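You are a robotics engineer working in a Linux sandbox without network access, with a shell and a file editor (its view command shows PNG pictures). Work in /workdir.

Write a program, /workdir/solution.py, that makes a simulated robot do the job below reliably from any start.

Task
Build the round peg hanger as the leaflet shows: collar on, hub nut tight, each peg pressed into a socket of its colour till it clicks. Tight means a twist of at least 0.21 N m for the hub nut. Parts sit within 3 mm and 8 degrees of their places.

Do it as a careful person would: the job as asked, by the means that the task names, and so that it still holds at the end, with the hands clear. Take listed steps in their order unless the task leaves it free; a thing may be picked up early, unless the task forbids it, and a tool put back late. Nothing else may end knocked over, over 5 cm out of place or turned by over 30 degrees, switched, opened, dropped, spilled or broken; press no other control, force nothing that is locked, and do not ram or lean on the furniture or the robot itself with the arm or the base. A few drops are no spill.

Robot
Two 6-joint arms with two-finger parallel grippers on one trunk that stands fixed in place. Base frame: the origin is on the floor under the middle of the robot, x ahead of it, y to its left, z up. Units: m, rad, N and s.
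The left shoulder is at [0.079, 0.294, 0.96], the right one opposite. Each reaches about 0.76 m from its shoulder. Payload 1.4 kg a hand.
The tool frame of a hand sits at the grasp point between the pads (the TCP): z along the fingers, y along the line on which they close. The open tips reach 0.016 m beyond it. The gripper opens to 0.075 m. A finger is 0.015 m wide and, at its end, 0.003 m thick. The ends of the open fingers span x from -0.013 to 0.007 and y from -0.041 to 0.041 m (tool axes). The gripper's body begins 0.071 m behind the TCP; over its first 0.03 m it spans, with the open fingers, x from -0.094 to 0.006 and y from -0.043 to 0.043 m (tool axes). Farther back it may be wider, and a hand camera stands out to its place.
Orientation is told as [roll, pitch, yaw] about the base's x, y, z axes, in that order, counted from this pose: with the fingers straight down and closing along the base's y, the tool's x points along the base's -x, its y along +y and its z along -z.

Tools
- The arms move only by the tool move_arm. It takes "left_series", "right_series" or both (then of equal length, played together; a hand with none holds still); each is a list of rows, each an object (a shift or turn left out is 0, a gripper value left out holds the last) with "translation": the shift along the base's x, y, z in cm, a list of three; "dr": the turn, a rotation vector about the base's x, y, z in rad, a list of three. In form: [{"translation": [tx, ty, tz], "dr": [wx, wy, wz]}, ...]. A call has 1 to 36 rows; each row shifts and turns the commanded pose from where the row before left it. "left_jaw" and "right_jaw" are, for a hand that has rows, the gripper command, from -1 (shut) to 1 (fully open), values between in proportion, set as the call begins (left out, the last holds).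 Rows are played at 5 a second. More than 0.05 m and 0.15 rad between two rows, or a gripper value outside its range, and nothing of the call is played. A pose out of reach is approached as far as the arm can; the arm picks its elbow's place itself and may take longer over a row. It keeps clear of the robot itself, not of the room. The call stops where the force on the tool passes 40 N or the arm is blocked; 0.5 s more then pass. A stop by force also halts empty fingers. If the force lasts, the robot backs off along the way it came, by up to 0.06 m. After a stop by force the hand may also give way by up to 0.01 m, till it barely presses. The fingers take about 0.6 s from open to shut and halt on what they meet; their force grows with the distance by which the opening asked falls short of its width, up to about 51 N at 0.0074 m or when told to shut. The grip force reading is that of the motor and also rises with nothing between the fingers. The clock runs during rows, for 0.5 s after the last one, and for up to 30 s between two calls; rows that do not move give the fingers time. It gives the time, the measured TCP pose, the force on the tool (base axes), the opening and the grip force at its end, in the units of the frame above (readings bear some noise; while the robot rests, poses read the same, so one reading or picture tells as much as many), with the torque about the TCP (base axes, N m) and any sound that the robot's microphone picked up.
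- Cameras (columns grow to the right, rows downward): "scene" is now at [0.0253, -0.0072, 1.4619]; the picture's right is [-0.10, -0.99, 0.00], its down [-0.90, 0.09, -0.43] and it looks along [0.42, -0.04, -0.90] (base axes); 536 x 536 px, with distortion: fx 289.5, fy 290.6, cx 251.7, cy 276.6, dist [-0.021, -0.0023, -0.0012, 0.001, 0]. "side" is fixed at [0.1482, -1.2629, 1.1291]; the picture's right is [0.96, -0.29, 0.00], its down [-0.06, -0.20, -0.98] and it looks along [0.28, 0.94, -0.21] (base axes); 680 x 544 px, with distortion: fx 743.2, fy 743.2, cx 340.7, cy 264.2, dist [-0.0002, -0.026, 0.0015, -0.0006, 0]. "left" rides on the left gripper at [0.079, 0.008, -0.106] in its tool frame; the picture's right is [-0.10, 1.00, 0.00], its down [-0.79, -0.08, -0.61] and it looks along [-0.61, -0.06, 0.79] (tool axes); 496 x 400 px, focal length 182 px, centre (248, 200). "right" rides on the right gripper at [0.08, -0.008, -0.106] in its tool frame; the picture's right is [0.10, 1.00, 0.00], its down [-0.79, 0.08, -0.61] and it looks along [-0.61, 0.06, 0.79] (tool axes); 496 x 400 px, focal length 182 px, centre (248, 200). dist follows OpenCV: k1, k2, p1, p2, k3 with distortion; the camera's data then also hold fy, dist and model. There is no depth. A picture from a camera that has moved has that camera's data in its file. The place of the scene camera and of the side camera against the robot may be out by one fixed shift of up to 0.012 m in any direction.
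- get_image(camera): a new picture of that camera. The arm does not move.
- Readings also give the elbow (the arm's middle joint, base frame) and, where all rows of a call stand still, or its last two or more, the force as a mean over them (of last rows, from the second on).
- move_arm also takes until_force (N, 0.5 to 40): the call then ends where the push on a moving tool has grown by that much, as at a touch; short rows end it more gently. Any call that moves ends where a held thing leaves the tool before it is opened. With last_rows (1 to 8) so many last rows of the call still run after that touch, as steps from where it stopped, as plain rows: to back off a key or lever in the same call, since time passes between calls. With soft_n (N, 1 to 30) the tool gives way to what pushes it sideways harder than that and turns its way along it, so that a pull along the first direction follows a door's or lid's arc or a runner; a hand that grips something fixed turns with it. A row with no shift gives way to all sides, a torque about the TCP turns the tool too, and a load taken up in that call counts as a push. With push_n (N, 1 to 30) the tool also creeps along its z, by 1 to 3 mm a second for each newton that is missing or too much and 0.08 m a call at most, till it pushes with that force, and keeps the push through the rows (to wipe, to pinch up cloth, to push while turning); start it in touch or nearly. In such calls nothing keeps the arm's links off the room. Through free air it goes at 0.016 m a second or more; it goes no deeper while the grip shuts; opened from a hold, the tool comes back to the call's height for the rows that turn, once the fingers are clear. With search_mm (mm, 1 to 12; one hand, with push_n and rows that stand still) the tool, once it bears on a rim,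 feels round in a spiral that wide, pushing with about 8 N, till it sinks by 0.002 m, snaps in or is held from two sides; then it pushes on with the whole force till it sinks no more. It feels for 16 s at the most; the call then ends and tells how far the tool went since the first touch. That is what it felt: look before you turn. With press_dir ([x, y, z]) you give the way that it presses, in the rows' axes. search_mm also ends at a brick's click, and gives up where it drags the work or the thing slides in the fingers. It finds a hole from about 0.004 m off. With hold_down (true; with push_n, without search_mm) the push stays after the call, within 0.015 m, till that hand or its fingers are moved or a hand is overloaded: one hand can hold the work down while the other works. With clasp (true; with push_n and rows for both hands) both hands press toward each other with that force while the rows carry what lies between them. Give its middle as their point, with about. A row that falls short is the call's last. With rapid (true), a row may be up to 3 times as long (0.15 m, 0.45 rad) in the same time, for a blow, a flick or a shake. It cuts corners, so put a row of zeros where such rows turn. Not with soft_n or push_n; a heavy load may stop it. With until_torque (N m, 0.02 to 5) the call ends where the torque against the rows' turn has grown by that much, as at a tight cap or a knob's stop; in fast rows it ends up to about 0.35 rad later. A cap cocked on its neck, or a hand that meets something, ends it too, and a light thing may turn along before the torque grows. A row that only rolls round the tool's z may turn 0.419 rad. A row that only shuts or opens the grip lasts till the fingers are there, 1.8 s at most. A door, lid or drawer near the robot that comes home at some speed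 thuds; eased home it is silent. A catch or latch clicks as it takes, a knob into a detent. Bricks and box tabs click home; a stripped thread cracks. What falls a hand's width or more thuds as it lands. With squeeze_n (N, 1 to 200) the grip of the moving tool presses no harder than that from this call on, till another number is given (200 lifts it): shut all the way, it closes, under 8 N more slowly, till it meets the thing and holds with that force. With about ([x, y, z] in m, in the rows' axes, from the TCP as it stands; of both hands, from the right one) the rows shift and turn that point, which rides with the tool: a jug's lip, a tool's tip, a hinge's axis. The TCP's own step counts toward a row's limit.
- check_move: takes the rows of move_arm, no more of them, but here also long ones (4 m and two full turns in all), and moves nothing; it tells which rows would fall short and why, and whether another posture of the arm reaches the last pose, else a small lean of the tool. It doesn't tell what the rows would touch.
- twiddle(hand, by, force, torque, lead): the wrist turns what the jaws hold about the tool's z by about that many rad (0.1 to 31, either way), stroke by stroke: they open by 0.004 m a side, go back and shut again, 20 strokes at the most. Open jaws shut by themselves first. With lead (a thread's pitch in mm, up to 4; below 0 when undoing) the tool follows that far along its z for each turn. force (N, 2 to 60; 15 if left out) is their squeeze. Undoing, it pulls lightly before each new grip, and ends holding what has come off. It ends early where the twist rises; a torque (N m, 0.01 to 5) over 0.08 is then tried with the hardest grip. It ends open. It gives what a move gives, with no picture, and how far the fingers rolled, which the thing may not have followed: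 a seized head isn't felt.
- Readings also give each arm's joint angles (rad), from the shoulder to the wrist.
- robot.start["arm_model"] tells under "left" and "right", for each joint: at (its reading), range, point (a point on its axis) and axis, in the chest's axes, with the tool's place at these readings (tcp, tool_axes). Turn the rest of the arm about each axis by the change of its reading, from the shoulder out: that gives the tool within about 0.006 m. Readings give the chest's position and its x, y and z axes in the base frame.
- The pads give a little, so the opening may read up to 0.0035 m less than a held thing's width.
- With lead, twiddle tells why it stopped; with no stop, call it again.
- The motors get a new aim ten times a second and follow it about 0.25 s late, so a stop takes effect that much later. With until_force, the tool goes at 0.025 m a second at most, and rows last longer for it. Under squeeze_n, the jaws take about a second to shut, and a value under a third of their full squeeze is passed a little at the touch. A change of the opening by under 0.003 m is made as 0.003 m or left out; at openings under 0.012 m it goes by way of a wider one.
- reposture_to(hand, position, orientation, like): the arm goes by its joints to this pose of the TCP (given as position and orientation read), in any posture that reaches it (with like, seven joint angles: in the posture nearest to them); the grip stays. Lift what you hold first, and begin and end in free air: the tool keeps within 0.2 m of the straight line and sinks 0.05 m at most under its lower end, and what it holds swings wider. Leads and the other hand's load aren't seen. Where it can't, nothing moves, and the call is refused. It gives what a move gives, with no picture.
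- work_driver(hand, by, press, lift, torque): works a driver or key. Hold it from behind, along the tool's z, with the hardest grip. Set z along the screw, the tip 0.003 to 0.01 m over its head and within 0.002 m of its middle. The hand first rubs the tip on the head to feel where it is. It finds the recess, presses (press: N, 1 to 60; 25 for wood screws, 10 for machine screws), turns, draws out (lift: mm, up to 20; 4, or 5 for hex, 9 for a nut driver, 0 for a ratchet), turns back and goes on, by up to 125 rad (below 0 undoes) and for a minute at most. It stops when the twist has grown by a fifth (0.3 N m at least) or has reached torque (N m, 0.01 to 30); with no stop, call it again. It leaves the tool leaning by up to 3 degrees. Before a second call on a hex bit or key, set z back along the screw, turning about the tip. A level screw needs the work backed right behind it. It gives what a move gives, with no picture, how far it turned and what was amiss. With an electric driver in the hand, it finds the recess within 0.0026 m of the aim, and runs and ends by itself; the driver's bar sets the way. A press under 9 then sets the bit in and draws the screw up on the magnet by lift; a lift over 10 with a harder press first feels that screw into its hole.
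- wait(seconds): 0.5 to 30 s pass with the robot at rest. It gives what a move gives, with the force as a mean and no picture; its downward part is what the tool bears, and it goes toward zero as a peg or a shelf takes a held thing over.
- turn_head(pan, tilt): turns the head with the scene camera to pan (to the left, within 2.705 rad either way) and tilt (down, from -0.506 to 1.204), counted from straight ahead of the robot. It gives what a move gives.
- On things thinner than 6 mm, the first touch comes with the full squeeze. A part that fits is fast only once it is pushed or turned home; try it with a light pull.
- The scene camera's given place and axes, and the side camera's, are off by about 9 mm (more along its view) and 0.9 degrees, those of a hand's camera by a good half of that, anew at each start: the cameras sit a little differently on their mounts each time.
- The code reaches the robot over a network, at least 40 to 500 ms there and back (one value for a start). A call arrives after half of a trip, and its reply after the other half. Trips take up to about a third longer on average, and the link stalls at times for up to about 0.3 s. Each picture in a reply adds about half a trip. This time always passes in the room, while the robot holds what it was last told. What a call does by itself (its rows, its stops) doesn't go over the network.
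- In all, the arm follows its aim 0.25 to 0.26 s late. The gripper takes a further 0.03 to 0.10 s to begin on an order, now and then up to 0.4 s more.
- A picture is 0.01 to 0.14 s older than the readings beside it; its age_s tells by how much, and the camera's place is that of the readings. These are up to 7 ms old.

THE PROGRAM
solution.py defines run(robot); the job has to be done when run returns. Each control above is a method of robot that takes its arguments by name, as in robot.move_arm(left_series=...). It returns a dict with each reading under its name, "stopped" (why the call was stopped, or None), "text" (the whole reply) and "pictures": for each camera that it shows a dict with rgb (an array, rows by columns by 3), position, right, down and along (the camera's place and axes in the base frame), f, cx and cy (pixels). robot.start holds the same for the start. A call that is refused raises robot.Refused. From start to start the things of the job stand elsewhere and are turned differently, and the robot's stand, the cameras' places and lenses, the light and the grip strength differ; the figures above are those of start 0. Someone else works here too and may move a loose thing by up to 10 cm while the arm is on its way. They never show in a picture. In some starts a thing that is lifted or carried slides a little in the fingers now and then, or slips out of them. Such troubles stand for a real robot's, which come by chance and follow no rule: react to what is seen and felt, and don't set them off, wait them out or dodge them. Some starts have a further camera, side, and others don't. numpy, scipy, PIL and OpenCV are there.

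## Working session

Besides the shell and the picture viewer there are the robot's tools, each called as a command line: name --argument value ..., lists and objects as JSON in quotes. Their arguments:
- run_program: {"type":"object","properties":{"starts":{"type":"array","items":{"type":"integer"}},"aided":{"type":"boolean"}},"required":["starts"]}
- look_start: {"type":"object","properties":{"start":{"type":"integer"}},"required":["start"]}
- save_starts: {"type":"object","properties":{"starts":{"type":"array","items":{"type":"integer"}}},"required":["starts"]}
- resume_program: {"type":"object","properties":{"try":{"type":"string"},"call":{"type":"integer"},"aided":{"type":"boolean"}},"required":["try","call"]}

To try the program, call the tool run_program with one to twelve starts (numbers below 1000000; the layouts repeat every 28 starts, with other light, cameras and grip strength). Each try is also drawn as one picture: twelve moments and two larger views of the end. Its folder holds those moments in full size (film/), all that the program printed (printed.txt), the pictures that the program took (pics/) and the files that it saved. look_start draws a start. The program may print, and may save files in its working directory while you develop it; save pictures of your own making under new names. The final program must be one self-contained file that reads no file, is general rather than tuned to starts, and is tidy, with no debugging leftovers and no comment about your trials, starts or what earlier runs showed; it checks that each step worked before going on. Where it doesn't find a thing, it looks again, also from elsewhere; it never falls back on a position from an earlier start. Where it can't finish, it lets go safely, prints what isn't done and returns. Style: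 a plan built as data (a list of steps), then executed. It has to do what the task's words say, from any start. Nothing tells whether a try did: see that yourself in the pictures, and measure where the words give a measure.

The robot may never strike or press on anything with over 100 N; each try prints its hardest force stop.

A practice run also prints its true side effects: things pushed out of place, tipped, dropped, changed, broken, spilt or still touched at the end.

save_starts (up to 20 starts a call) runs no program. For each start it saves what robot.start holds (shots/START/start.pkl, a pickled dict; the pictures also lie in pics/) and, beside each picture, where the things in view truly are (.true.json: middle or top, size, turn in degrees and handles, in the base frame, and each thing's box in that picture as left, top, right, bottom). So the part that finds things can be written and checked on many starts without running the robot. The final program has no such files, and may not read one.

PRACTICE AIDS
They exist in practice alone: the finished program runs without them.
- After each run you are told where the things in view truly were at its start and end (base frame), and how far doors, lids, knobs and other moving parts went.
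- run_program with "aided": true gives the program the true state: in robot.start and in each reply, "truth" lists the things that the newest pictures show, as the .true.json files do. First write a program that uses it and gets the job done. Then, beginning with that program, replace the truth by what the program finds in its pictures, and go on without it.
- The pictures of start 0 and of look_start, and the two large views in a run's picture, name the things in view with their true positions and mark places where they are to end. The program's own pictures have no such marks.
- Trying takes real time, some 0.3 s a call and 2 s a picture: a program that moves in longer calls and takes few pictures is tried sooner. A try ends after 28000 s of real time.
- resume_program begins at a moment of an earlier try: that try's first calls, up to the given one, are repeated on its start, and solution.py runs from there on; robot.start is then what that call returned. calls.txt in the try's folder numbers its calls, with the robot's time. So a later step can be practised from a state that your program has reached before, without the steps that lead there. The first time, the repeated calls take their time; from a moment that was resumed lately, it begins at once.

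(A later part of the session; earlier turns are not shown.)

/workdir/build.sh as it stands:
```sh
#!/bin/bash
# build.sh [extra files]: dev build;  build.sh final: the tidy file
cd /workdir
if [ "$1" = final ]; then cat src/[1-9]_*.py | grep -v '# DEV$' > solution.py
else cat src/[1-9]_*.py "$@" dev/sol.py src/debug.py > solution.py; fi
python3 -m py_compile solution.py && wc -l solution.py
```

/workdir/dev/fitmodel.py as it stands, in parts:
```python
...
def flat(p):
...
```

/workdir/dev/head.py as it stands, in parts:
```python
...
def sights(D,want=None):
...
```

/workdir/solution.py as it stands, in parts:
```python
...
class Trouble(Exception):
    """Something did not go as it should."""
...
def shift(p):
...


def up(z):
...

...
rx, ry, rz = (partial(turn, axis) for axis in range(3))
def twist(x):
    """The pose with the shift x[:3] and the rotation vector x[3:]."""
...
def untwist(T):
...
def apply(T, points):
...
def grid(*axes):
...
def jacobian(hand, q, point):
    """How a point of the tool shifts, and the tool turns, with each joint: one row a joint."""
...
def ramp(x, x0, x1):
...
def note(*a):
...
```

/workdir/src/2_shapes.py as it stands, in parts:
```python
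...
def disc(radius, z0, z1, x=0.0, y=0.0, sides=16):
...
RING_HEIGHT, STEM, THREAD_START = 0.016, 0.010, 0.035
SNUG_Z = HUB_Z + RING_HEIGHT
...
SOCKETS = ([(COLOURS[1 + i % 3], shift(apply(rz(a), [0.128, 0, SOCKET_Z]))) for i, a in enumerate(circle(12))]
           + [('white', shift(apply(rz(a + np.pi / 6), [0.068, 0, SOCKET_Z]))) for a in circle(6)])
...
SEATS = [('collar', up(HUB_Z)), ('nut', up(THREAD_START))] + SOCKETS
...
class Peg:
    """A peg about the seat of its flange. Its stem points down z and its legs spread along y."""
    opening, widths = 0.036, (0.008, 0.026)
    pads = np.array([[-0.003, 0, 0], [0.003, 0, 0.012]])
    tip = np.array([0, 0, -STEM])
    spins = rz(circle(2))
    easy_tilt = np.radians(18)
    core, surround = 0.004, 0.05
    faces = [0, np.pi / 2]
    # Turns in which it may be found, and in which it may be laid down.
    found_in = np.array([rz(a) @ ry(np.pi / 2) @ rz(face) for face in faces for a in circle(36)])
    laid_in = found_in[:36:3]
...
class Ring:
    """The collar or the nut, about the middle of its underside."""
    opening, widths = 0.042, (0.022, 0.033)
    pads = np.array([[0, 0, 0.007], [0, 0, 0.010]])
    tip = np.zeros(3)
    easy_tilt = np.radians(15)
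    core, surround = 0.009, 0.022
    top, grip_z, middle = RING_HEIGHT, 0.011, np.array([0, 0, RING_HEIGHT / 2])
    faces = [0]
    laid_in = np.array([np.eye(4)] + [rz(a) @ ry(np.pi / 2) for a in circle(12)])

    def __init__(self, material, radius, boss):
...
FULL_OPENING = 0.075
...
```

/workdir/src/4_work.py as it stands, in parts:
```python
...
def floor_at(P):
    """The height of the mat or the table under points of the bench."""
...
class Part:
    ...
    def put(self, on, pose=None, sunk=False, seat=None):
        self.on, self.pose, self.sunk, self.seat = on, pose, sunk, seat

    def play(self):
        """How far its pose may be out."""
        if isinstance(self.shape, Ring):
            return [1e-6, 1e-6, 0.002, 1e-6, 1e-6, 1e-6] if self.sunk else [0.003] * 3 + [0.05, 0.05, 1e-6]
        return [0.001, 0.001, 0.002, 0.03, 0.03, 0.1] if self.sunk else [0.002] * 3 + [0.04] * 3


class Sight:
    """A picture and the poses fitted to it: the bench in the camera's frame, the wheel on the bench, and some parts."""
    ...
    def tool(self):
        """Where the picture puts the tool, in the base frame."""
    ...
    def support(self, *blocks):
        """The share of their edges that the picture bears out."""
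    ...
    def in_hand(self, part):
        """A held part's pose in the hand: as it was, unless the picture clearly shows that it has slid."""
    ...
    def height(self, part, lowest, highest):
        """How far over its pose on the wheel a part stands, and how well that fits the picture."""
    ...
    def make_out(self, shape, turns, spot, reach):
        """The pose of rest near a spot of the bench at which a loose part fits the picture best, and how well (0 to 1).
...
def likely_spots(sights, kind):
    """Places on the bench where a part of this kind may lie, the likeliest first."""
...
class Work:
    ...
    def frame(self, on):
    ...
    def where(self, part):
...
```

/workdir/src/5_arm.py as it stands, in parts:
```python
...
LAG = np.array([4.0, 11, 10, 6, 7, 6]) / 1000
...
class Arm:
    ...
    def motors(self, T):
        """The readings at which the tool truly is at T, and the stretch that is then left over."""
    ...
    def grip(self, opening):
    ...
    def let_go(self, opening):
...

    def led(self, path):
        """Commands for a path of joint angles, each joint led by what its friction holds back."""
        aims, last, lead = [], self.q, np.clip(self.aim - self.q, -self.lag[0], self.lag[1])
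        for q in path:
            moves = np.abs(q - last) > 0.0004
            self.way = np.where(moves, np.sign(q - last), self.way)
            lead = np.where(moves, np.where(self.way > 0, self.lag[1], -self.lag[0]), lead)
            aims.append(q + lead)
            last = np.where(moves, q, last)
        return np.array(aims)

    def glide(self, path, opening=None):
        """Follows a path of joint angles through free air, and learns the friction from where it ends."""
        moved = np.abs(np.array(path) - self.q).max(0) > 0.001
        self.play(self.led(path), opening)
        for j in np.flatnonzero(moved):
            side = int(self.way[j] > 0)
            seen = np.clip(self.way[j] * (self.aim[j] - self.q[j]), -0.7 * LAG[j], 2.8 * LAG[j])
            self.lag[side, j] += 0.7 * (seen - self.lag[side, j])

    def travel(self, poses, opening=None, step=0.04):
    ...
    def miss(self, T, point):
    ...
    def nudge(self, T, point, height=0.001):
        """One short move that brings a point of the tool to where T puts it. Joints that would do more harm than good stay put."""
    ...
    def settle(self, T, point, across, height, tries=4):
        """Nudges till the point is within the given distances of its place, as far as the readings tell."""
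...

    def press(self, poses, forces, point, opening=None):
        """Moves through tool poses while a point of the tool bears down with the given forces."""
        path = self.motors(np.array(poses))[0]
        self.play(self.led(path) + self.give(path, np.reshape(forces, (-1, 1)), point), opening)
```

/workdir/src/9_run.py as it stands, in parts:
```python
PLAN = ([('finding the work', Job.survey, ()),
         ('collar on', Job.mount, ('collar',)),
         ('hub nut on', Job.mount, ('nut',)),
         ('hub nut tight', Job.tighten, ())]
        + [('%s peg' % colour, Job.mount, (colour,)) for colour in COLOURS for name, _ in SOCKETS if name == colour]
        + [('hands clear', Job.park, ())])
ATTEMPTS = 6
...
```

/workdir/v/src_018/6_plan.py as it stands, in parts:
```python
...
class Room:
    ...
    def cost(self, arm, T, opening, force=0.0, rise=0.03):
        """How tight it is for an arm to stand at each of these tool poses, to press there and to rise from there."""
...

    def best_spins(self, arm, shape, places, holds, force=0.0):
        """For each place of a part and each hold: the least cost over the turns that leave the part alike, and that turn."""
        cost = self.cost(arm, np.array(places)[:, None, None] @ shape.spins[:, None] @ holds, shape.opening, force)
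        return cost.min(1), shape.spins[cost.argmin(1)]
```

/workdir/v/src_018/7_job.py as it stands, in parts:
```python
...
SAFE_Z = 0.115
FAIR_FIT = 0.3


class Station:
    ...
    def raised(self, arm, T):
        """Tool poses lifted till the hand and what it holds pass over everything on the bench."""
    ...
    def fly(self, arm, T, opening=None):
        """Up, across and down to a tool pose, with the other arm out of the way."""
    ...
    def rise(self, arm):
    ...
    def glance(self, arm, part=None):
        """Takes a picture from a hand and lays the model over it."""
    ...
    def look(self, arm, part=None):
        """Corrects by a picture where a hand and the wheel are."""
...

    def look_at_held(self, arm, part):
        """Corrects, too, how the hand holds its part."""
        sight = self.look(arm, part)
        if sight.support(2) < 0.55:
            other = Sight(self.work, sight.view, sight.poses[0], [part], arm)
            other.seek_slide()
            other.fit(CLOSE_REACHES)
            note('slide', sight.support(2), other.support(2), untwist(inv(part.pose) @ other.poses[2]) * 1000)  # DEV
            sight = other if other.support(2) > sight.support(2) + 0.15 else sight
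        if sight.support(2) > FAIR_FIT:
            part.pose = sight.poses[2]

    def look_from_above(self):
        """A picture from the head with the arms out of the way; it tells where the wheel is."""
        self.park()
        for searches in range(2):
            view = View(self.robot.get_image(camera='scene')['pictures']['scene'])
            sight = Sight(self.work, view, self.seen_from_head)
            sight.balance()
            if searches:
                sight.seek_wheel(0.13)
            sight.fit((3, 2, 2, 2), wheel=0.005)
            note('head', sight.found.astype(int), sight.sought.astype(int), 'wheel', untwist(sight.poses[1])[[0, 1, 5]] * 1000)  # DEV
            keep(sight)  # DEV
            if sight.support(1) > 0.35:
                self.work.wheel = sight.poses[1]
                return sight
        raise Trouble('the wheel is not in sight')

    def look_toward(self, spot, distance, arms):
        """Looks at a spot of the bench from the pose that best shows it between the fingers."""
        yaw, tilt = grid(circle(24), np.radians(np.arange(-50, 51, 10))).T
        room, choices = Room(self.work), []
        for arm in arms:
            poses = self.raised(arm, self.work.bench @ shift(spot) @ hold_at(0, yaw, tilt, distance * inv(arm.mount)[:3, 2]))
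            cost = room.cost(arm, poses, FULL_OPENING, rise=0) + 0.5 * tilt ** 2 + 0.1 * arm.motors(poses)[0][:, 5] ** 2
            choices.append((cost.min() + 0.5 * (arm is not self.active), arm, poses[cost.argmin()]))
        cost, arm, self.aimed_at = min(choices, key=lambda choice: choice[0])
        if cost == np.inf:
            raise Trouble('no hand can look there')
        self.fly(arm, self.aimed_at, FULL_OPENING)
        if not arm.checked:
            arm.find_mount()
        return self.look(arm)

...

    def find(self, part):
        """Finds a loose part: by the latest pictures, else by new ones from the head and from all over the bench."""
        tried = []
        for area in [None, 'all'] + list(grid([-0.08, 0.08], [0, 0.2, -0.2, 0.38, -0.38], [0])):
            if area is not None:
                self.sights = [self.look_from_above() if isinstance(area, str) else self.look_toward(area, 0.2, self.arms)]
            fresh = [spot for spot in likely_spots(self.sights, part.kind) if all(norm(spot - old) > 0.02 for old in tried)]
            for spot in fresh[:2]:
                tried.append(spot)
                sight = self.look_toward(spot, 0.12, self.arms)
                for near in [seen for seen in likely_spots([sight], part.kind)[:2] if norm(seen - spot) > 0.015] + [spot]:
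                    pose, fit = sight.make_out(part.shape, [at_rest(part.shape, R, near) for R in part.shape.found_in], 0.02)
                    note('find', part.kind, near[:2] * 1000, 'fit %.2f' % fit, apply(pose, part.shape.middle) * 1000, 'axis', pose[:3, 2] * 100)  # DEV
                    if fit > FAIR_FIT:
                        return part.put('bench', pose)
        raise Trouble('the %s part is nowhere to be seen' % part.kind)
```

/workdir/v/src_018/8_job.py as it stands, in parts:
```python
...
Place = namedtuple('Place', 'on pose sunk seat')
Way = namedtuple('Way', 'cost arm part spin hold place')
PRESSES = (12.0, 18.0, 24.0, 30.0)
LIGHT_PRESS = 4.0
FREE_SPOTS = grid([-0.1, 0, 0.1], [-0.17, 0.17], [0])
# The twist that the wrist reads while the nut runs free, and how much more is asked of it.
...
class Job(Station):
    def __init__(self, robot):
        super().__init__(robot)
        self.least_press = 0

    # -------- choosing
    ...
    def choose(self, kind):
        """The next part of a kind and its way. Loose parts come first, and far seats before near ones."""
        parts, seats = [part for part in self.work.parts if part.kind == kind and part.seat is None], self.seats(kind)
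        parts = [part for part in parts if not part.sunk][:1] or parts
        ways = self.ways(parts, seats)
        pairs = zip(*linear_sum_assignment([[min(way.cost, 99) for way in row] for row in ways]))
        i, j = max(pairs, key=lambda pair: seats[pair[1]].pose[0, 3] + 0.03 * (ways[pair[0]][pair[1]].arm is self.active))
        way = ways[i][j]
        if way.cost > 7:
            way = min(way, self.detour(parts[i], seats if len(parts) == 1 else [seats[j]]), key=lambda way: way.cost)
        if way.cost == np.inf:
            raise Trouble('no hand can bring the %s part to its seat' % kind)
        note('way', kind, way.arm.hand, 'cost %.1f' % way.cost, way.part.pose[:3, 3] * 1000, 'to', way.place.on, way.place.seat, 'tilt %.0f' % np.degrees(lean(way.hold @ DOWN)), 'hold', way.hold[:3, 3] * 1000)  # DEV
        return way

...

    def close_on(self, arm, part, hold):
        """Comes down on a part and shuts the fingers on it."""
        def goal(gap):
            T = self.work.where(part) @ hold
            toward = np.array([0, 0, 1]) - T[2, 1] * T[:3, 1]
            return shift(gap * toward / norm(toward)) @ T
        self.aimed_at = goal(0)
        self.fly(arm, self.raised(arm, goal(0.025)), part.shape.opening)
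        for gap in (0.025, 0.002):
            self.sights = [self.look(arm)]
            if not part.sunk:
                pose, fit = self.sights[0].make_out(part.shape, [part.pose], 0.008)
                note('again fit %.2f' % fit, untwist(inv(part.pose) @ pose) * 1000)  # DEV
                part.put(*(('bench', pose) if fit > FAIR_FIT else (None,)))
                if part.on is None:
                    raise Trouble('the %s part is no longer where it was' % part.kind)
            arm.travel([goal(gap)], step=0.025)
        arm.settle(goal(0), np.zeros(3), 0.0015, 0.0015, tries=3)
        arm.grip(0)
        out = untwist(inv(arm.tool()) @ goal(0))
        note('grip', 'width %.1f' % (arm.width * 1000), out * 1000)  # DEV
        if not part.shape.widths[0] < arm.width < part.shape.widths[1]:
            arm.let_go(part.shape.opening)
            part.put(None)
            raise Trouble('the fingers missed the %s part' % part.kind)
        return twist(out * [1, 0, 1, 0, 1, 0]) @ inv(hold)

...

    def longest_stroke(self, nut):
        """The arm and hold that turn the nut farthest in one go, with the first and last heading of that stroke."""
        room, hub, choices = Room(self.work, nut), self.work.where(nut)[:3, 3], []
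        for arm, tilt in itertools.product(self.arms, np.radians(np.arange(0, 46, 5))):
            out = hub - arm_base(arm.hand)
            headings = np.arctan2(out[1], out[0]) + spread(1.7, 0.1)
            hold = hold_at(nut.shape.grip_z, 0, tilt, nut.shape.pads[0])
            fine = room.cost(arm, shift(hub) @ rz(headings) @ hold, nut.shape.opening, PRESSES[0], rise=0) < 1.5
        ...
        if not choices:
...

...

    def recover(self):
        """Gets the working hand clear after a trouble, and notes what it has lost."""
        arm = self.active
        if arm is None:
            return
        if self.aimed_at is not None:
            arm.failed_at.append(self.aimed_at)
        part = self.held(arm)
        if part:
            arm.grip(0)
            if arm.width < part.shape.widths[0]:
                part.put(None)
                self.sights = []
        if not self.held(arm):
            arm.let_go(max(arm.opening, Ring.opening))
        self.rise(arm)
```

```bash
cd /workdir && python3 - <<'E'
p='src/5_arm.py'; s=open(p).read()
a=s.index('    def led('); b=s.index('    def glide(')
s=s[:a]+'''    def led(self, path):
        """Commands for a path of joint angles. A joint that moves is led by what its friction holds back; one that rests is eased."""
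        aims, last = [], self.q
        for q in path:
            moves = np.abs(q - last) > 0.0004
            self.way, last = np.where(moves, np.sign(q - last), self.way), np.where(moves, q, last)
            aims.append(q + self.way * (np.where(self.way > 0, self.lag[1], self.lag[0]) - 0.7 * LAG * (last == self.q)))
        return np.array(aims)

'''+s[b:]
s=s.replace('''    def press(self, poses''','''    def slant(self, point):
        """How a point of the tool shifts, and the joints turn, for each metre that the shoulder alone lifts it."""
        shifts = jacobian(self.hand, self.q + self.bend, point)[1, :3]
        return shifts / shifts[2], np.eye(6)[1] / shifts[2]

    def press(self, poses''')
open(p,'w').write(s)

p='src/6_plan.py'; s=open(p).read()
s=s.replace('''    def best_spins(''','''    def view_cost(self, eyes, spot):
        """How badly a spot shows from each of these places: hidden, or seen from too steep or too flat."""
        ends = apply(self.bench, disc(0.012, 0.004, 0.016, *spot[:2], sides=4) + [0, 0, floor_at(spot)])
        lines = eyes[:, None] - ends
        lines /= norm(lines, axis=2, keepdims=True)
        hidden = (np.minimum(*self.gaps(ends[:, None] + lines[:, :, None] * np.arange(0.004, 0.12, 0.008)[:, None])) < 0).any(2)
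        return 4 * hidden.mean(1) + ((np.arccos(lines[:, 0, 2]) - 0.65) / 0.4) ** 2

    def best_spins(''')
open(p,'w').write(s)

p='src/7_job.py'; s=open(p).read()
s=s.replace("FAIR_FIT = 0.3\n","FAIR_FIT, GOOD_FIT = 0.45, 0.66\n")
a=s.index('    def look_at_held('); b=s.index('    def look_from_above(')
s=s[:a]+s[b:]
s=s.replace('''            cost = room.cost(arm, poses, FULL_OPENING, rise=0) + 0.5 * tilt ** 2 + 0.1 * arm.motors(poses)[0][:, 5] ** 2
''','''            cost = (room.cost(arm, poses, FULL_OPENING, rise=0) + room.view_cost((poses @ inv(arm.mount))[:, :3, 3], np.array(spot))
                    + 0.5 * tilt ** 2 + 0.1 * arm.motors(poses)[0][:, 5] ** 2)
''')
a=s.index('    def find(self')
s=s[:a]+'''    def examine(self, part, spot):
        """Looks closely for a loose part at a spot, and again if it shows beside it. Gives its likeliest pose and how well that fits."""
        for _ in range(2):
            sight = self.look_toward(spot, 0.12, self.arms)
            spots = [spot] + [seen for seen in likely_spots([sight], part.kind)[:2] if 0.015 < norm(seen - spot) < 0.15]
            pose, fit = max((sight.make_out(part.shape, part.shape.found_in, near, 0.02) for near in spots), key=lambda made: made[1])
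            spot, aimed = apply(pose, part.shape.middle), spot
            note('find', part.kind, aimed[:2] * 1000, 'fit %.2f' % fit, spot * 1000, 'axis', pose[:3, 2] * 100)  # DEV
            if fit < FAIR_FIT or norm(spot - aimed) < 0.04:
                break
        return pose, fit

    def find(self, part):
        """Finds a loose part: by the latest pictures, else by new ones from the head and from all over the bench."""
        tried, best = [], (None, 0)
        for area in [None, 'all'] + list(grid([-0.08, 0.08], [0, 0.2, -0.2, 0.38, -0.38], [0])):
            if area is not None:
                self.sights = [self.look_from_above() if isinstance(area, str) else self.look_toward(area, 0.2, self.arms)]
            fresh = [spot for spot in likely_spots(self.sights, part.kind) if all(norm(spot - old) > 0.02 for old in tried)]
            for spot in fresh[:2]:
                tried.append(spot)
                best = max(best, self.examine(part, spot), key=lambda made: made[1])
                if best[1] > max(FAIR_FIT, GOOD_FIT - 0.04 * (len(tried) - 1)) or best[1] > FAIR_FIT and part.kind != 'collar':
                    return part.put('bench', best[0])
        raise Trouble('the %s part is nowhere to be seen' % part.kind)
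'''
open(p,'w').write(s)

p='src/8_job.py'; s=open(p).read()
s=s.replace("PRESSES = (12.0, 18.0, 24.0, 30.0)\nLIGHT_PRESS = 4.0\n","PRESSES, LIGHT_PRESS = (14.0, 20.0, 26.0, 31.0), 3.0\n# Heights over the mouth of a hole: to line up at, to feel for it at, and at which a part has gone in.\nHOVER, FEEL, ENTERED = 0.0035, -0.0048, -0.003\nFUNNEL, HOME = 0.0018, 0.002\n")
s=s.replace("        self.least_press = 0\n","        self.least_press, self.entered = 0, None\n")
s=s.replace('''        """The next part of a kind and its way. Loose parts come first, and far seats before near ones."""
        parts, seats = [part for part in self.work.parts if part.kind == kind and part.seat is None], self.seats(kind)
        parts = [part for part in parts if not part.sunk][:1] or parts
''','''        """The next part of a kind and its way. One that is under way or loose comes first, and far seats before near ones."""
        parts, seats = [part for part in self.work.parts if part.kind == kind and not part.done], self.seats(kind)
        parts = [part for part in parts if part.seat is not None or not part.sunk][:1] or parts
        if parts[0].seat is not None:
            seats = [Place('wheel', SEATS[parts[0].seat][1], True, parts[0].seat)]
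''')
s=s.replace("        if way.cost > 7:\n","        if way.cost > 7 and parts[i].seat is None:\n")
a=s.index('    def close_on('); b=s.index('    def longest_stroke(')
s=s[:a]+'''    def keep_track(self, arm, part):
        """Looks from a hand, and follows a loose part if it has shifted a little."""
        self.sights = [self.look(arm)]
        if not part.sunk:
            pose, fit = self.sights[0].make_out(part.shape, [shift(-part.pose[:3, 3]) @ part.pose], apply(part.pose, part.shape.middle), 0.008)
            note('again fit %.2f' % fit, (pose - part.pose)[:3, 3] * 1000)  # DEV
            if fit > FAIR_FIT - 0.1:
                part.pose = pose
            return fit > FAIR_FIT - 0.1
        return True

    def take(self, arm, part, hold):
        """Comes down on a part, shuts the fingers on it and notes how they hold it."""
        def goal(gap):
            T = self.work.where(part) @ hold
            toward = np.array([0, 0, 1]) - T[2, 1] * T[:3, 1]
            return shift(gap * toward / norm(toward)) @ T
        self.aimed_at = goal(0)
        self.fly(arm, self.raised(arm, goal(0.025)), part.shape.opening)
        for gap in (0.025, 0.002):
            if not self.keep_track(arm, part):
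                part.put(None)
                raise Trouble('the %s part is no longer where it was' % part.kind)
            arm.travel([goal(gap)], step=0.025)
        arm.settle(goal(0), np.zeros(3), 0.0015, 0.0015, tries=3)
        arm.grip(0)
        if not part.shape.widths[0] < arm.width < part.shape.widths[1]:
            note('grip', 'width %.1f' % (arm.width * 1000))  # DEV
            part.put(None)
            raise Trouble('the fingers missed the %s part' % part.kind)
        self.keep_track(arm, part)
        out = untwist(inv(arm.tool()) @ goal(0))
        note('grip', 'width %.1f' % (arm.width * 1000), out * 1000)  # DEV
        held = twist(out * [1, 0, 1, 0, 1, 0]) @ inv(hold)
        if part.sunk:
            held[:3, 3] = (inv(arm.tool()) @ self.work.where(part))[:3, 3]
        part.put(arm, held)

    def goal(self, part, place, gap):
        """The tool's pose that puts a held part this high over its place."""
        return up(gap) @ self.work.frame(place.on) @ place.pose @ inv(part.pose)

    def at_mouth(self, part, place, offset):
        """The tool's pose that puts the tip of a held part this far off the mouth of its place."""
        return shift(offset) @ self.goal(part, place, part.shape.entry(place.pose))

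    def off_mouth(self, arm, part, place):
        """How far a picture puts the tip of a held part off the mouth of its place."""
        self.look(arm)
        offset = -arm.miss(self.at_mouth(part, place, np.zeros(3)), part.tip())
        note('off', offset * 1000, 'lean', self.work.where(part)[:2, 2] * 57.3)  # DEV
        return offset

    def touch_down(self, arm, part, place):
        """Lines a held part up and lowers it on to the mouth. The shoulder alone does that, since it goes truest."""
        arm.travel([self.at_mouth(part, place, HOVER * arm.slant(part.tip())[0])], step=0.005)
        for tries in range(4):
            offset, (shifts, turns) = self.off_mouth(arm, part, place), arm.slant(part.tip())
            if norm(offset - offset[2] * shifts) < 0.0008 or tries == 3:
                break
            arm.nudge(self.at_mouth(part, place, shifts * np.clip(offset[2], HOVER - 0.001, HOVER + 0.0015)), part.tip())
        path = arm.q - np.outer(np.linspace(0, max(offset[2], 0) + 0.0025, 5)[1:], turns)
        arm.play(arm.led(np.vstack([path, arm.motors(self.at_mouth(part, place, [0, 0, FEEL]))[0]])))

    def wiggle(self, arm, part, place, radius):
        """Rubs the tip of a held part round the mouth, in a spiral out and back."""
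        k = np.arange(18)
        offsets = apply(rz(1.15 * k), [radius, 0, 0]) * ramp(np.minimum(k + 1, 17 - k), 0, 6)[:, None] + [0, 0, FEEL]
        arm.press(self.at_mouth(part, place, offsets), 0, part.tip())

    def push(self, arm, part, place, high):
        """Pushes a part on from this high over its place, harder each time till a peg clicks.

        Gives how high it then stands, or None if it has not gone in.
        """
        entry, clicks = part.shape.entry(place.pose), part.shape.clicks and place.on == 'wheel'
        gaps = np.arange(high - 0.003, 0.001, -0.004)
        for force in PRESSES[self.least_press:] if clicks else (LIGHT_PRESS,):
            self.entered = place
            arm.press([self.goal(part, place, gap) for gap in np.r_[gaps, 0, 0, 0, 0]], np.r_[0 * gaps, force * np.array([0.4, 0.7, 1, 1])], part.tip())
            note('press', force, arm.heard, arm.reply[arm.hand + '_wrist_force'])  # DEV
            if 'snap' in arm.heard:
                self.least_press = max(PRESSES.index(force) - 1, 0) if clicks else 0
                return 0.0
            seen = inv(self.work.frame(place.on) @ place.pose) @ self.glance(arm).tool() @ part.pose
            high, gaps = seen[2, 3], gaps[:0]
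            note('pressed', (apply(seen, part.shape.tip) - part.shape.tip) * 1000, 'lean', seen[:2, 2] * 57.3)  # DEV
            if high > entry + ENTERED + 0.001:
                self.entered = None
                return None
            if high < HOME / 2:
                break
        return high

    def set_in(self, arm, part, place):
        """Finds the way into a place with a held part, by sight and touch, and pushes it in."""
        entry = part.shape.entry(place.pose)
        for tries in range(5):
            arm.travel([self.goal(part, place, entry + 0.014)], step=0.005 if tries else 0.025)
            part.pose = self.look(arm).in_hand(part)
            self.touch_down(arm, part, place)
            for radius in (0.005 + 0.001 * tries, 0.0065 + 0.001 * tries, None):
                *across, depth = self.off_mouth(arm, part, place)
                if depth < ENTERED and norm(across) < 0.005 or part.shape.clicks and place.on == 'wheel' and norm(across) < FUNNEL and (radius != 0.005 + 0.001 * tries or not tries):
                    if self.push(arm, part, place, entry + depth) is not None:
                        return
                    break
                if radius is None or depth < ENTERED:
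                    break
                note('wiggle')  # DEV
                self.wiggle(arm, part, place, radius)
        raise Trouble('the %s part does not go in' % part.kind)

    def bring(self, arm, part, place):
        """Lifts a held part, carries it to a place and sets it in or down."""
        self.aimed_at = self.goal(part, place, 0)
        arm.travel([up(0.02) @ arm.tool()], step=0.01)
        self.fly(arm, self.raised(arm, self.aimed_at))
        self.look(arm)
        if place.sunk:
            return self.set_in(arm, part, place)
        arm.travel([self.goal(part, place, 0.012)], step=0.025)
        part.pose = self.look(arm).in_hand(part)
        arm.travel([self.goal(part, place, -0.001)], step=0.004)

    def release(self, arm, part, place):
        """Lets a part go at a place and lifts the hand clear of it."""
        part.put(*place if place.sunk else [None])
        part.done, self.entered, self.sights = place.seat is not None and 'snap' in arm.heard, None, []
        arm.let_go(part.shape.opening)
        arm.travel([up(0.03) @ arm.tool()], step=0.02)

    def check_seat(self, part, sight):
        """Measures how high a part stands over its seat, and so whether it is home."""
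        part.pose[2, 3] = SEATS[part.seat][1][2, 3]
        high, fit = sight.height(part, SNUG_Z - THREAD_START if part.kind == 'nut' else 0, part.shape.entry(part.pose) + 0.001)
        note('seat', part.kind, part.seat, 'high %.1f' % (high * 1000), 'fit %.2f' % fit)  # DEV
        if part.done:  # DEV
            return  # DEV
        if fit < 0.3:
            return part.put(None)
        part.pose, part.done = up(high) @ part.pose, high < HOME

    # -------- the steps of the plan

    def mount(self, kind, count):
        """Brings parts of a kind to their seats till so many are home."""
        parts = [part for part in self.work.parts if part.kind == kind]
        for _ in range(5):
            for part in parts:
                if part.seat is not None and not part.done:
                    self.check_seat(part, self.look_toward(apply(self.work.wheel, part.pose[:3, 3]), 0.1, self.arms))
                if part.on is None:
                    self.find(part)
            if sum(part.done for part in parts) >= count:
                return
            _, arm, part, spin, hold, place = self.choose(kind)
            begun, high = part.seat is not None, part.pose[2, 3] - place.pose[2, 3]
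            if part.on is not arm:
                part.pose = part.pose @ spin
                place = place._replace(pose=up(-high) @ part.pose) if begun else place
                self.take(arm, part, hold)
            if not begun:
                self.bring(arm, part, place)
            elif self.push(arm, part, place, high) is None:
                self.set_in(arm, part, place)
            self.release(arm, part, place)
            if part.done:  # DEV
                self.check_seat(part, self.look(arm))  # DEV
        raise Trouble('the %s part does not get to its seat' % kind)

'''+s[b:]
s=s.replace("if sight.support(2) > FAIR_FIT:","if sight.support(2) > 0.3:")
a=s.index('    def recover(')
s=s[:a]+'''    def recover(self):
        """Gets the working hand clear after a trouble, and notes what it has lost."""
        arm = self.active
        if arm is None:
            return
        if self.aimed_at is not None:
            arm.failed_at.append(self.aimed_at)
        part = self.held(arm)
        if part and self.entered:
            self.release(arm, part, self.entered)
        elif part:
            arm.grip(0)
            if arm.width < part.shape.widths[0]:
                part.put(None)
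                self.sights = []
        if not self.held(arm):
            arm.let_go(max(arm.opening, Ring.opening))
        self.rise(arm)
'''
open(p,'w').write(s)

p='src/2_shapes.py'; s=open(p).read()
s=s.replace("    opening, widths = 0.036, (0.008, 0.026)\n","    opening, widths, clicks = 0.036, (0.008, 0.026), True\n").replace("    opening, widths = 0.042, (0.022, 0.033)\n","    opening, widths, clicks = 0.042, (0.022, 0.033), False\n")
open(p,'w').write(s)
p='src/4_work.py'; s=open(p).read()
s=s.replace('''    def play(self):''','''    def tip(self):
        """The end that goes in first, in the frame of what it is on."""
        return apply(self.pose, self.shape.tip)

    def play(self):''')
s=s.replace("        self.on, self.pose, self.sunk, self.seat = on, pose, sunk, seat\n","        self.on, self.pose, self.sunk, self.seat = on, copy.copy(pose), sunk, seat\n")
open(p,'w').write(s)
p='src/9_run.py'; s=open(p).read()
s=s.replace("('collar',))","('collar', 1))").replace("('nut',))","('nut', 1))")
s=s.replace("""        + [('%s peg' % colour, Job.mount, (colour,)) for colour in COLOURS for name, _ in SOCKETS if name == colour]
""","""        + [('%s peg %d' % (colour, count), Job.mount, (colour, count))
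           for colour in COLOURS for count in range(1, 1 + sum(name == colour for name, _ in SOCKETS))]
""")
open(p,'w').write(s)
E
cat dev/sol.py; ./build.sh; python3 -m pyflakes solution.py 2>&1 | head
```

```text
import sys, types, pickle
_m = sys.modules['sol'] = types.ModuleType('sol')
for _n, _c in list(globals().items()):
    if isinstance(_c, type) and _c.__module__ == Trouble.__module__ and _c is not Trouble:
        setattr(_m, _n, _c)
for _c in list(vars(_m).values()):
    if isinstance(_c, type):
        _c.__module__ = 'sol'
1701 solution.py
python3.13: No module named pyflakes
```

```bash
cd /workdir && python3 - <<'E'
p='src/8_job.py'; s=open(p).read()
a=s.index("            for radius in (0.005 + 0.001 * tries"); b=s.index("        raise Trouble('the %s part does not go in'")
s=s[:a]+'''            for wiggles in range(3):
                *across, depth = self.off_mouth(arm, part, place)
                caught = part.shape.clicks and place.on == 'wheel' and norm(across) < FUNNEL and (wiggles or not tries)
                if caught or depth < ENTERED and norm(across) < 0.005:
                    if self.push(arm, part, place, entry + depth) is not None:
                        return
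                    break
                if wiggles == 2 or depth < ENTERED:
                    break
                note('wiggle')  # DEV
                self.wiggle(arm, part, place, 0.005 + 0.001 * tries + 0.0015 * wiggles)
'''+s[b:]
open(p,'w').write(s)
E
./build.sh; df -h /workdir | tail -1; du -sh runs
```

```text
1702 solution.py
/dev/vda        252G  2.8G   79G   4% /
1.3G	runs
```

run_program --starts '[129,115,132]' --aided true

```text
start 129: the program ran to its end; ended at 836 s after 525 calls; force stops 3, the hardest at 190 N; side effects: none; picture: runs/020_start129/film.png
truly, at the start (base frame, m): hub collar middle [0.632, 0.092, 0.756], turned 82.0 degrees; hub nut middle [0.344, -0.391, 0.756], turned -122.0 degrees; hanger peg middle [0.415, 0.122, 0.785], turned -90.0 degrees; hanger peg middle [0.415, -0.377, 0.785], turned -90.0 degrees; hanger peg middle [0.495, 0.232, 0.785], turned -90.0 degrees; hanger peg middle [0.415, 0.177, 0.785], turned -90.0 degrees; hanger peg middle [0.415, -0.432, 0.785], turned -90.0 degrees; hanger peg middle [0.495, 0.122, 0.785], turned -90.0 degrees; hanger peg middle [0.415, 0.232, 0.785], turned -90.0 degrees; hanger peg middle [0.415, -0.322, 0.785], turned -90.0 degrees; hanger peg middle [0.495, -0.377, 0.785], turned -90.0 degrees; hanger peg middle [0.495, 0.177, 0.785], turned -90.0 degrees; hanger peg middle [0.495, -0.432, 0.785], turned -90.0 degrees; hanger peg middle [0.495, -0.322, 0.785], turned -90.0 degrees; large hanger peg middle [0.575, 0.122, 0.792], turned -90.0 degrees; large hanger peg middle [0.575, 0.177, 0.792], turned -90.0 degrees
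truly, at the end (base frame, m): hub collar middle [0.47, -0.101, 0.768], turned -138.0 degrees; hub nut middle [0.47, -0.101, 0.784], turned -89.0 degrees; hanger peg middle [0.596, -0.124, 0.789], turned -101.0 degrees; hanger peg middle [0.415, -0.377, 0.785], turned -88.0 degrees; hanger peg middle [0.495, 0.232, 0.785], turned -90.0 degrees; hanger peg middle [0.588, -0.029, 0.766], turned 83.0 degrees; hanger peg middle [0.415, -0.432, 0.785], turned -90.0 degrees; hanger peg middle [0.495, 0.122, 0.785], turned -90.0 degrees; hanger peg middle [0.415, 0.232, 0.785], turned -90.0 degrees; hanger peg middle [0.417, -0.335, 0.787], turned -116.0 degrees; hanger peg middle [0.495, -0.377, 0.785], turned -90.0 degrees; hanger peg middle [0.495, 0.177, 0.785], turned -90.0 degrees; hanger peg middle [0.495, -0.432, 0.785], turned -90.0 degrees; hanger peg middle [0.495, -0.322, 0.785], turned -90.0 degrees; large hanger peg middle [0.482, -0.034, 0.797], turned -101.0 degrees; large hanger peg middle [0.406, -0.125, 0.797], turned -103.0 degrees
collar on: the collar part is no longer where it was
white peg 1: stopped in row 6 (right hand): the force on the tool passed its limit at 40 N (the readings are from after the stop); the commanded pose is now the measured one
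white peg 3: stopped in row 6 (right hand): the force on the tool passed its limit at 40 N (the readings are from after the stop); the commanded pose is now the measured one
red peg 2: right hand out of reach, approached as far as the arm can
red peg 2: stopped in row 1 (right hand): the force on the tool passed its limit at 190 N (the readings are from after the stop); the commanded pose is now the measured one
red peg 2: the fingers missed the red part
red peg 2: stopped in row 5 (right hand): the held thing left the tool; the commanded pose is now the measured one
red peg 2: no hand can bring the red part to its seat
red peg 2: no hand can bring the red part to its seat
Not done: red peg 2, red peg 3, red peg 4, yellow peg 1, yellow peg 2, yellow peg 3, yellow peg 4, blue peg 1, blue peg 2, blue peg 3, blue peg 4, hands clear
calls 525 sim s 836.0 real s 1549

start 115: the program ran to its end; ended at 1955 s after 1536 calls; force stops 0; side effects: none; picture: runs/020_start115/film.png
truly, at the start (base frame, m): hub collar middle [0.537, 0.184, 0.756], turned -132.0 degrees; hub nut middle [0.422, -0.387, 0.752], turned -33.0 degrees; hanger peg middle [0.315, 0.222, 0.785], turned -90.0 degrees; hanger peg middle [0.315, -0.277, 0.785], turned -90.0 degrees; hanger peg middle [0.395, 0.332, 0.785], turned -90.0 degrees; hanger peg middle [0.315, 0.277, 0.785], turned -90.0 degrees; hanger peg middle [0.315, -0.332, 0.785], turned -90.0 degrees; hanger peg middle [0.395, 0.222, 0.785], turned -90.0 degrees; hanger peg middle [0.315, 0.332, 0.785], turned -90.0 degrees; hanger peg middle [0.315, -0.222, 0.785], turned -90.0 degrees; hanger peg middle [0.395, -0.277, 0.785], turned -90.0 degrees; hanger peg middle [0.395, 0.277, 0.785], turned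 -90.0 degrees; hanger peg middle [0.395, -0.332, 0.785], turned -90.0 degrees; hanger peg middle [0.395, -0.222, 0.785], turned -90.0 degrees; large hanger peg middle [0.475, 0.222, 0.792], turned -90.0 degrees; large hanger peg middle [0.475, 0.277, 0.792], turned -90.0 degrees
truly, at the end (base frame, m): hub collar middle [0.383, 0.011, 0.768], turned 103.0 degrees; hub nut middle [0.383, 0.011, 0.784], turned 89.0 degrees; hanger peg middle [0.511, 0.006, 0.789], turned -94.0 degrees; hanger peg middle [0.315, -0.276, 0.785], turned -90.0 degrees; hanger peg middle [0.395, 0.333, 0.785], turned -90.0 degrees; hanger peg middle [0.099, 0.182, 0.052], turned -102.0 degrees; hanger peg middle [0.315, -0.331, 0.785], turned -90.0 degrees; hanger peg middle [0.395, 0.223, 0.785], turned -90.0 degrees; hanger peg middle [0.388, 0.139, 0.789], turned -92.0 degrees; hanger peg middle [0.315, -0.221, 0.785], turned -90.0 degrees; hanger peg middle [0.395, -0.276, 0.785], turned -90.0 degrees; hanger peg middle [0.378, -0.116, 0.789], turned -93.0 degrees; hanger peg middle [0.395, -0.331, 0.785], turned -90.0 degrees; hanger peg middle [0.395, -0.221, 0.785], turned -90.0 degrees; large hanger peg middle [0.443, 0.043, 0.797], turned -93.0 degrees; large hanger peg middle [0.441, -0.025, 0.797], turned -93.0 degrees
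hub nut on: the right camera does not make out the work
hub nut on: the right camera does not make out the work
hub nut on: the right camera does not make out the work
hub nut on: the right camera does not make out the work
red peg 4: the fingers missed the red part
red peg 4: no hand can bring the red part to its seat
red peg 4: no hand can bring the red part to its seat
red peg 4: no hand can bring the red part to its seat
red peg 4: no hand can bring the red part to its seat
red peg 4: no hand can bring the red part to its seat
Not done: red peg 4, yellow peg 1, yellow peg 2, yellow peg 3, yellow peg 4, blue peg 1, blue peg 2, blue peg 3, blue peg 4, hands clear
calls 1536 sim s 1954.9 real s 4539

start 132: the program ran to its end; ended at 1170 s after 758 calls; force stops 1, the hardest at 40 N; side effects: none; picture: runs/020_start132/film.png
truly, at the start (base frame, m): hub collar middle [0.378, 0.218, 0.756], turned -90.0 degrees; hub nut middle [0.49, -0.341, 0.751], turned -135.0 degrees; hanger peg middle [0.415, 0.272, 0.785], turned -90.0 degrees; hanger peg middle [0.415, -0.227, 0.785], turned -90.0 degrees; hanger peg middle [0.495, 0.382, 0.785], turned -90.0 degrees; hanger peg middle [0.415, 0.327, 0.785], turned -90.0 degrees; hanger peg middle [0.415, -0.282, 0.785], turned -90.0 degrees; hanger peg middle [0.495, 0.272, 0.785], turned -90.0 degrees; hanger peg middle [0.415, 0.382, 0.785], turned -90.0 degrees; hanger peg middle [0.415, -0.172, 0.785], turned -90.0 degrees; hanger peg middle [0.495, -0.227, 0.785], turned -90.0 degrees; hanger peg middle [0.495, 0.327, 0.785], turned -90.0 degrees; hanger peg middle [0.495, -0.282, 0.785], turned -90.0 degrees; hanger peg middle [0.495, -0.172, 0.785], turned -90.0 degrees; large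 hanger peg middle [0.575, 0.272, 0.792], turned -90.0 degrees; large hanger peg middle [0.575, 0.327, 0.792], turned -90.0 degrees
truly, at the end (base frame, m): hub collar middle [0.492, 0.055, 0.768], turned 90.0 degrees; hub nut middle [0.492, 0.055, 0.784], turned -19.0 degrees; hanger peg middle [0.493, 0.183, 0.789], turned -90.0 degrees; hanger peg middle [0.556, -0.056, 0.789], turned -90.0 degrees; hanger peg middle [0.603, -0.009, 0.789], turned -90.0 degrees; hanger peg middle [0.492, -0.073, 0.789], turned -91.0 degrees; hanger peg middle [0.381, -0.008, 0.789], turned -90.0 degrees; hanger peg middle [0.557, 0.166, 0.789], turned -91.0 degrees; hanger peg middle [0.364, 0.056, 0.789], turned -90.0 degrees; hanger peg middle [0.604, 0.119, 0.789], turned -89.0 degrees; hanger peg middle [0.428, -0.055, 0.789], turned -91.0 degrees; hanger peg middle [0.62, 0.055, 0.789], turned -90.0 degrees; hanger peg middle [0.429, 0.166, 0.789], turned -88.0 degrees; hanger peg middle [0.382, 0.12, 0.789], turned -90.0 degrees; large hanger peg middle [0.493, 0.123, 0.797], turned -90.0 degrees; large hanger peg middle [0.551, 0.089, 0.798], turned -90.0 degrees
white peg 4: stopped in row 6 (right hand): the force on the tool passed its limit at 40 N (the readings are from after the stop); the commanded pose is now the measured one
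The hanger is built.
calls 758 sim s 1170.0 real s 2203
```

```bash
cd /workdir
cat > n.sh <<'E'
#!/bin/bash
# n.sh run from to [grep -v pattern]: the notes between two calls
awk -v a=$2 -v b=$3 '$1>=a && $1<=b' /workdir/runs/$1*/notes.txt | grep -v -E "${4:-zzzz}" | sed 's/  */ /g; s/\[ /[/g; s/; the commanded.*//; s/(the readings.*//' | cut -c1-${W:-170}
E
chmod +x n.sh; grep -n -E "TROUBLE" runs/020_start129/notes.txt | cut -c1-90; ./n.sh 020_start129 0 9999 "look|nudge|turn|stroke|free|in hand|^ *[0-9]+ +[0-9]+ off" | awk '$1>215' | head -120
```

```text
13: 15    25 TROUBLE the collar part is no longer where it was
193:227   394 TROUBLE stopped in row 6 (right hand): the force on the tool passed its limi
277:285   462 TROUBLE stopped in row 6 (right hand): the force on the tool passed its limi
528:451   697 TROUBLE right hand out of reach, approached as far as the arm can
530:452   698 TROUBLE stopped in row 1 (right hand): the force on the tool passed its limi
558:470   728 TROUBLE the fingers missed the red part
623:515   817 TROUBLE stopped in row 5 (right hand): the held thing left the tool; the com
633:523   833 TROUBLE no hand can bring the red part to its seat
636:525   836 TROUBLE no hand can bring the red part to its seat
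227 394 reply move_arm {'heard': 'snap', 'stops so far': '1, the hardest at 40 N', 'stopped in row 6 (right hand)': 'the force on the tool passed its limit at 40 N 
227 394 TROUBLE stopped in row 6 (right hand): the force on the tool passed its limit at 40 N 
228 395 reply move_arm {'stops so far': '1, the hardest at 40 N'}
229 396 reply move_arm {'stops so far': '1, the hardest at 40 N'}
230 398 reply move_arm {'stops so far': '1, the hardest at 40 N'}
231 399 reply move_arm {'stops so far': '1, the hardest at 40 N'}
232 400 reply reposture_to {'stops so far': '1, the hardest at 40 N'}
232 400 == white peg 2
232 400 way white right cost 0.1 [85. -277. 12.] to wheel 14 tilt 30 hold [-2.6 0. 58.5]
233 403 reply move_arm {'stops so far': '1, the hardest at 40 N'}
235 405 reply move_arm {'stops so far': '1, the hardest at 40 N'}
237 406 reply move_arm {'stops so far': '1, the hardest at 40 N'}
238 407 reply move_arm {'stops so far': '1, the hardest at 40 N'}
239 408 reply move_arm {'stops so far': '1, the hardest at 40 N'}
240 408 grip width 16.0 [0.5 0.4 0. 6.2 2.9 -1.8]
241 410 reply move_arm {'stops so far': '1, the hardest at 40 N'}
242 414 reply move_arm {'stops so far': '1, the hardest at 40 N'}
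244 416 reply move_arm {'stops so far': '1, the hardest at 40 N'}
246 418 reply move_arm {'stops so far': '1, the hardest at 40 N'}
248 420 reply move_arm {'stops so far': '1, the hardest at 40 N'}
250 421 reply move_arm {'stops so far': '1, the hardest at 40 N'}
252 423 reply move_arm {'stops so far': '1, the hardest at 40 N'}
253 423 wiggle
254 428 reply move_arm {'stops so far': '1, the hardest at 40 N'}
256 430 reply move_arm {'heard': 'snap', 'stops so far': '1, the hardest at 40 N'}
256 430 press 14.0 snap [1.4, -0.5, 14.8]
257 431 reply move_arm {'stops so far': '1, the hardest at 40 N'}
258 433 reply move_arm {'stops so far': '1, the hardest at 40 N'}
259 433 seat white 14 high 0.2 fit 0.58
259 433 == white peg 3
259 433 way white right cost 0.0 [85. -332. 12.] to wheel 18 tilt 25 hold [-2.7 0. 58.7]
260 437 reply move_arm {'stops so far': '1, the hardest at 40 N'}
262 439 reply move_arm {'stops so far': '1, the hardest at 40 N'}
264 440 reply move_arm {'stops so far': '1, the hardest at 40 N'}
265 441 reply move_arm {'stops so far': '1, the hardest at 40 N'}
266 442 reply move_arm {'stops so far': '1, the hardest at 40 N'}
267 443 reply move_arm {'stops so far': '1, the hardest at 40 N'}
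268 444 reply move_arm {'stops so far': '1, the hardest at 40 N'}
269 444 grip width 16.4 [-0.4 0.2 -1.8 3.7 -4. 7.3]
270 446 reply move_arm {'stops so far': '1, the hardest at 40 N'}
271 450 reply move_arm {'stops so far': '1, the hardest at 40 N'}
273 452 reply move_arm {'stops so far': '1, the hardest at 40 N'}
275 454 reply move_arm {'stops so far': '1, the hardest at 40 N'}
277 456 reply move_arm {'stops so far': '1, the hardest at 40 N'}
279 457 reply move_arm {'stops so far': '1, the hardest at 40 N'}
281 458 reply move_arm {'stops so far': '1, the hardest at 40 N'}
283 460 reply move_arm {'stops so far': '1, the hardest at 40 N'}
285 462 reply move_arm {'heard': 'snap', 'stops so far': '2, the hardest at 40 N', 'stopped in row 6 (right hand)': 'the force on the tool passed its limit at 40 N 
285 462 TROUBLE stopped in row 6 (right hand): the force on the tool passed its limit at 40 N 
286 464 reply move_arm {'stops so far': '2, the hardest at 40 N'}
287 465 reply move_arm {'stops so far': '2, the hardest at 40 N'}
288 466 reply move_arm {'stops so far': '2, the hardest at 40 N'}
289 468 reply move_arm {'stops so far': '2, the hardest at 40 N'}
290 468 reply reposture_to {'stops so far': '2, the hardest at 40 N'}
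290 468 == white peg 4
290 468 way white left cost 0.4 [85. 222. 12.] to wheel 15 tilt 30 hold [-2.6 0. 58.5]
291 473 reply move_arm {'stops so far': '2, the hardest at 40 N'}
292 478 reply move_arm {'stops so far': '2, the hardest at 40 N'}
294 479 reply move_arm {'stops so far': '2, the hardest at 40 N'}
296 480 reply move_arm {'stops so far': '2, the hardest at 40 N'}
297 482 reply move_arm {'stops so far': '2, the hardest at 40 N'}
298 482 grip width 16.0 [-0.4 -0.8 0.5 5. -1.3 1. ]
299 484 reply move_arm {'stops so far': '2, the hardest at 40 N'}
300 487 reply move_arm {'stops so far': '2, the hardest at 40 N'}
302 489 reply move_arm {'stops so far': '2, the hardest at 40 N'}
304 491 reply move_arm {'stops so far': '2, the hardest at 40 N'}
306 493 reply move_arm {'stops so far': '2, the hardest at 40 N'}
308 496 reply move_arm {'heard': 'snap', 'stops so far': '2, the hardest at 40 N'}
308 496 press 14.0 snap [4.2, -2.5, 16.7]
309 497 reply move_arm {'stops so far': '2, the hardest at 40 N'}
310 499 reply move_arm {'stops so far': '2, the hardest at 40 N'}
311 499 seat white 15 high 1.0 fit 0.42
311 499 == white peg 5
311 499 way white left cost 0.0 [85. 332. 12.] to wheel 16 tilt 25 hold [-2.7 0. 58.7]
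312 502 reply move_arm {'stops so far': '2, the hardest at 40 N'}
314 504 reply move_arm {'stops so far': '2, the hardest at 40 N'}
316 505 reply move_arm {'stops so far': '2, the hardest at 40 N'}
317 507 reply move_arm {'stops so far': '2, the hardest at 40 N'}
318 507 grip width 16.4 [-1.3 -1.9 -2. 4.9 -1.3 -1.9]
319 508 reply move_arm {'stops so far': '2, the hardest at 40 N'}
320 512 reply move_arm {'stops so far': '2, the hardest at 40 N'}
322 515 reply move_arm {'stops so far': '2, the hardest at 40 N'}
324 518 reply move_arm {'stops so far': '2, the hardest at 40 N'}
326 520 reply move_arm {'stops so far': '2, the hardest at 40 N'}
328 522 reply move_arm {'heard': 'snap', 'stops so far': '2, the hardest at 40 N'}
328 522 press 14.0 snap [2.2, -3.4, 17.3]
329 523 reply move_arm {'stops so far': '2, the hardest at 40 N'}
330 525 reply move_arm {'stops so far': '2, the hardest at 40 N'}
331 525 seat white 16 high 1.0 fit 0.56
331 525 == white peg 6
331 525 way white left cost 0.2 [85. 277. 12.] to wheel 17 tilt 40 hold [-2.3 0. 58.1]
332 528 reply move_arm {'stops so far': '2, the hardest at 40 N'}
334 530 reply move_arm {'stops so far': '2, the hardest at 40 N'}
336 532 reply move_arm {'stops so far': '2, the hardest at 40 N'}
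337 532 reply move_arm {'stops so far': '2, the hardest at 40 N'}
338 534 reply move_arm {'stops so far': '2, the hardest at 40 N'}
339 534 grip width 16.4 [-0.2 -0.8 -1. 1. 1.3 -15.2]
340 536 reply move_arm {'stops so far': '2, the hardest at 40 N'}
341 540 reply move_arm {'stops so far': '2, the hardest at 40 N'}
343 542 reply move_arm {'stops so far': '2, the hardest at 40 N'}
345 544 reply move_arm {'stops so far': '2, the hardest at 40 N'}
347 546 reply move_arm {'stops so far': '2, the hardest at 40 N'}
349 548 reply move_arm {'stops so far': '2, the hardest at 40 N'}
351 550 reply move_arm {'heard': 'snap', 'stops so far': '2, the hardest at 40 N'}
351 550 press 14.0 snap [-0.2, -1.5, 16.8]
352 552 reply move_arm {'stops so far': '2, the hardest at 40 N'}
353 553 reply move_arm {'stops so far': '2, the hardest at 40 N'}
354 553 seat white 17 high 1.5 fit 0.48
354 553 == red peg 1
354 553 way red right cost 0.5 [-75. 222. 12.] to wheel 2 tilt 40 hold [-2.3 0. 46.1]
355 560 reply move_arm {'stops so far': '2, the hardest at 40 N'}
356 566 reply move_arm {'stops so far': '2, the hardest at 40 N'}
358 568 reply move_arm {'stops so far': '2, the hardest at 40 N'}
360 570 reply move_arm {'stops so far': '2, the hardest at 40 N'}
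361 571 reply move_arm {'stops so far': '2, the hardest at 40 N'}
362 571 grip width 12.8 [0.7 -0.5 -0.5 4.5 1.2 -4.3]
363 573 reply move_arm {'stops so far': '2, the hardest at 40 N'}
364 576 reply move_arm {'stops so far': '2, the hardest at 40 N'}
366 579 reply move_arm {'stops so far': '2, the hardest at 40 N'}
368 581 reply move_arm {'stops so far': '2, the hardest at 40 N'}
```

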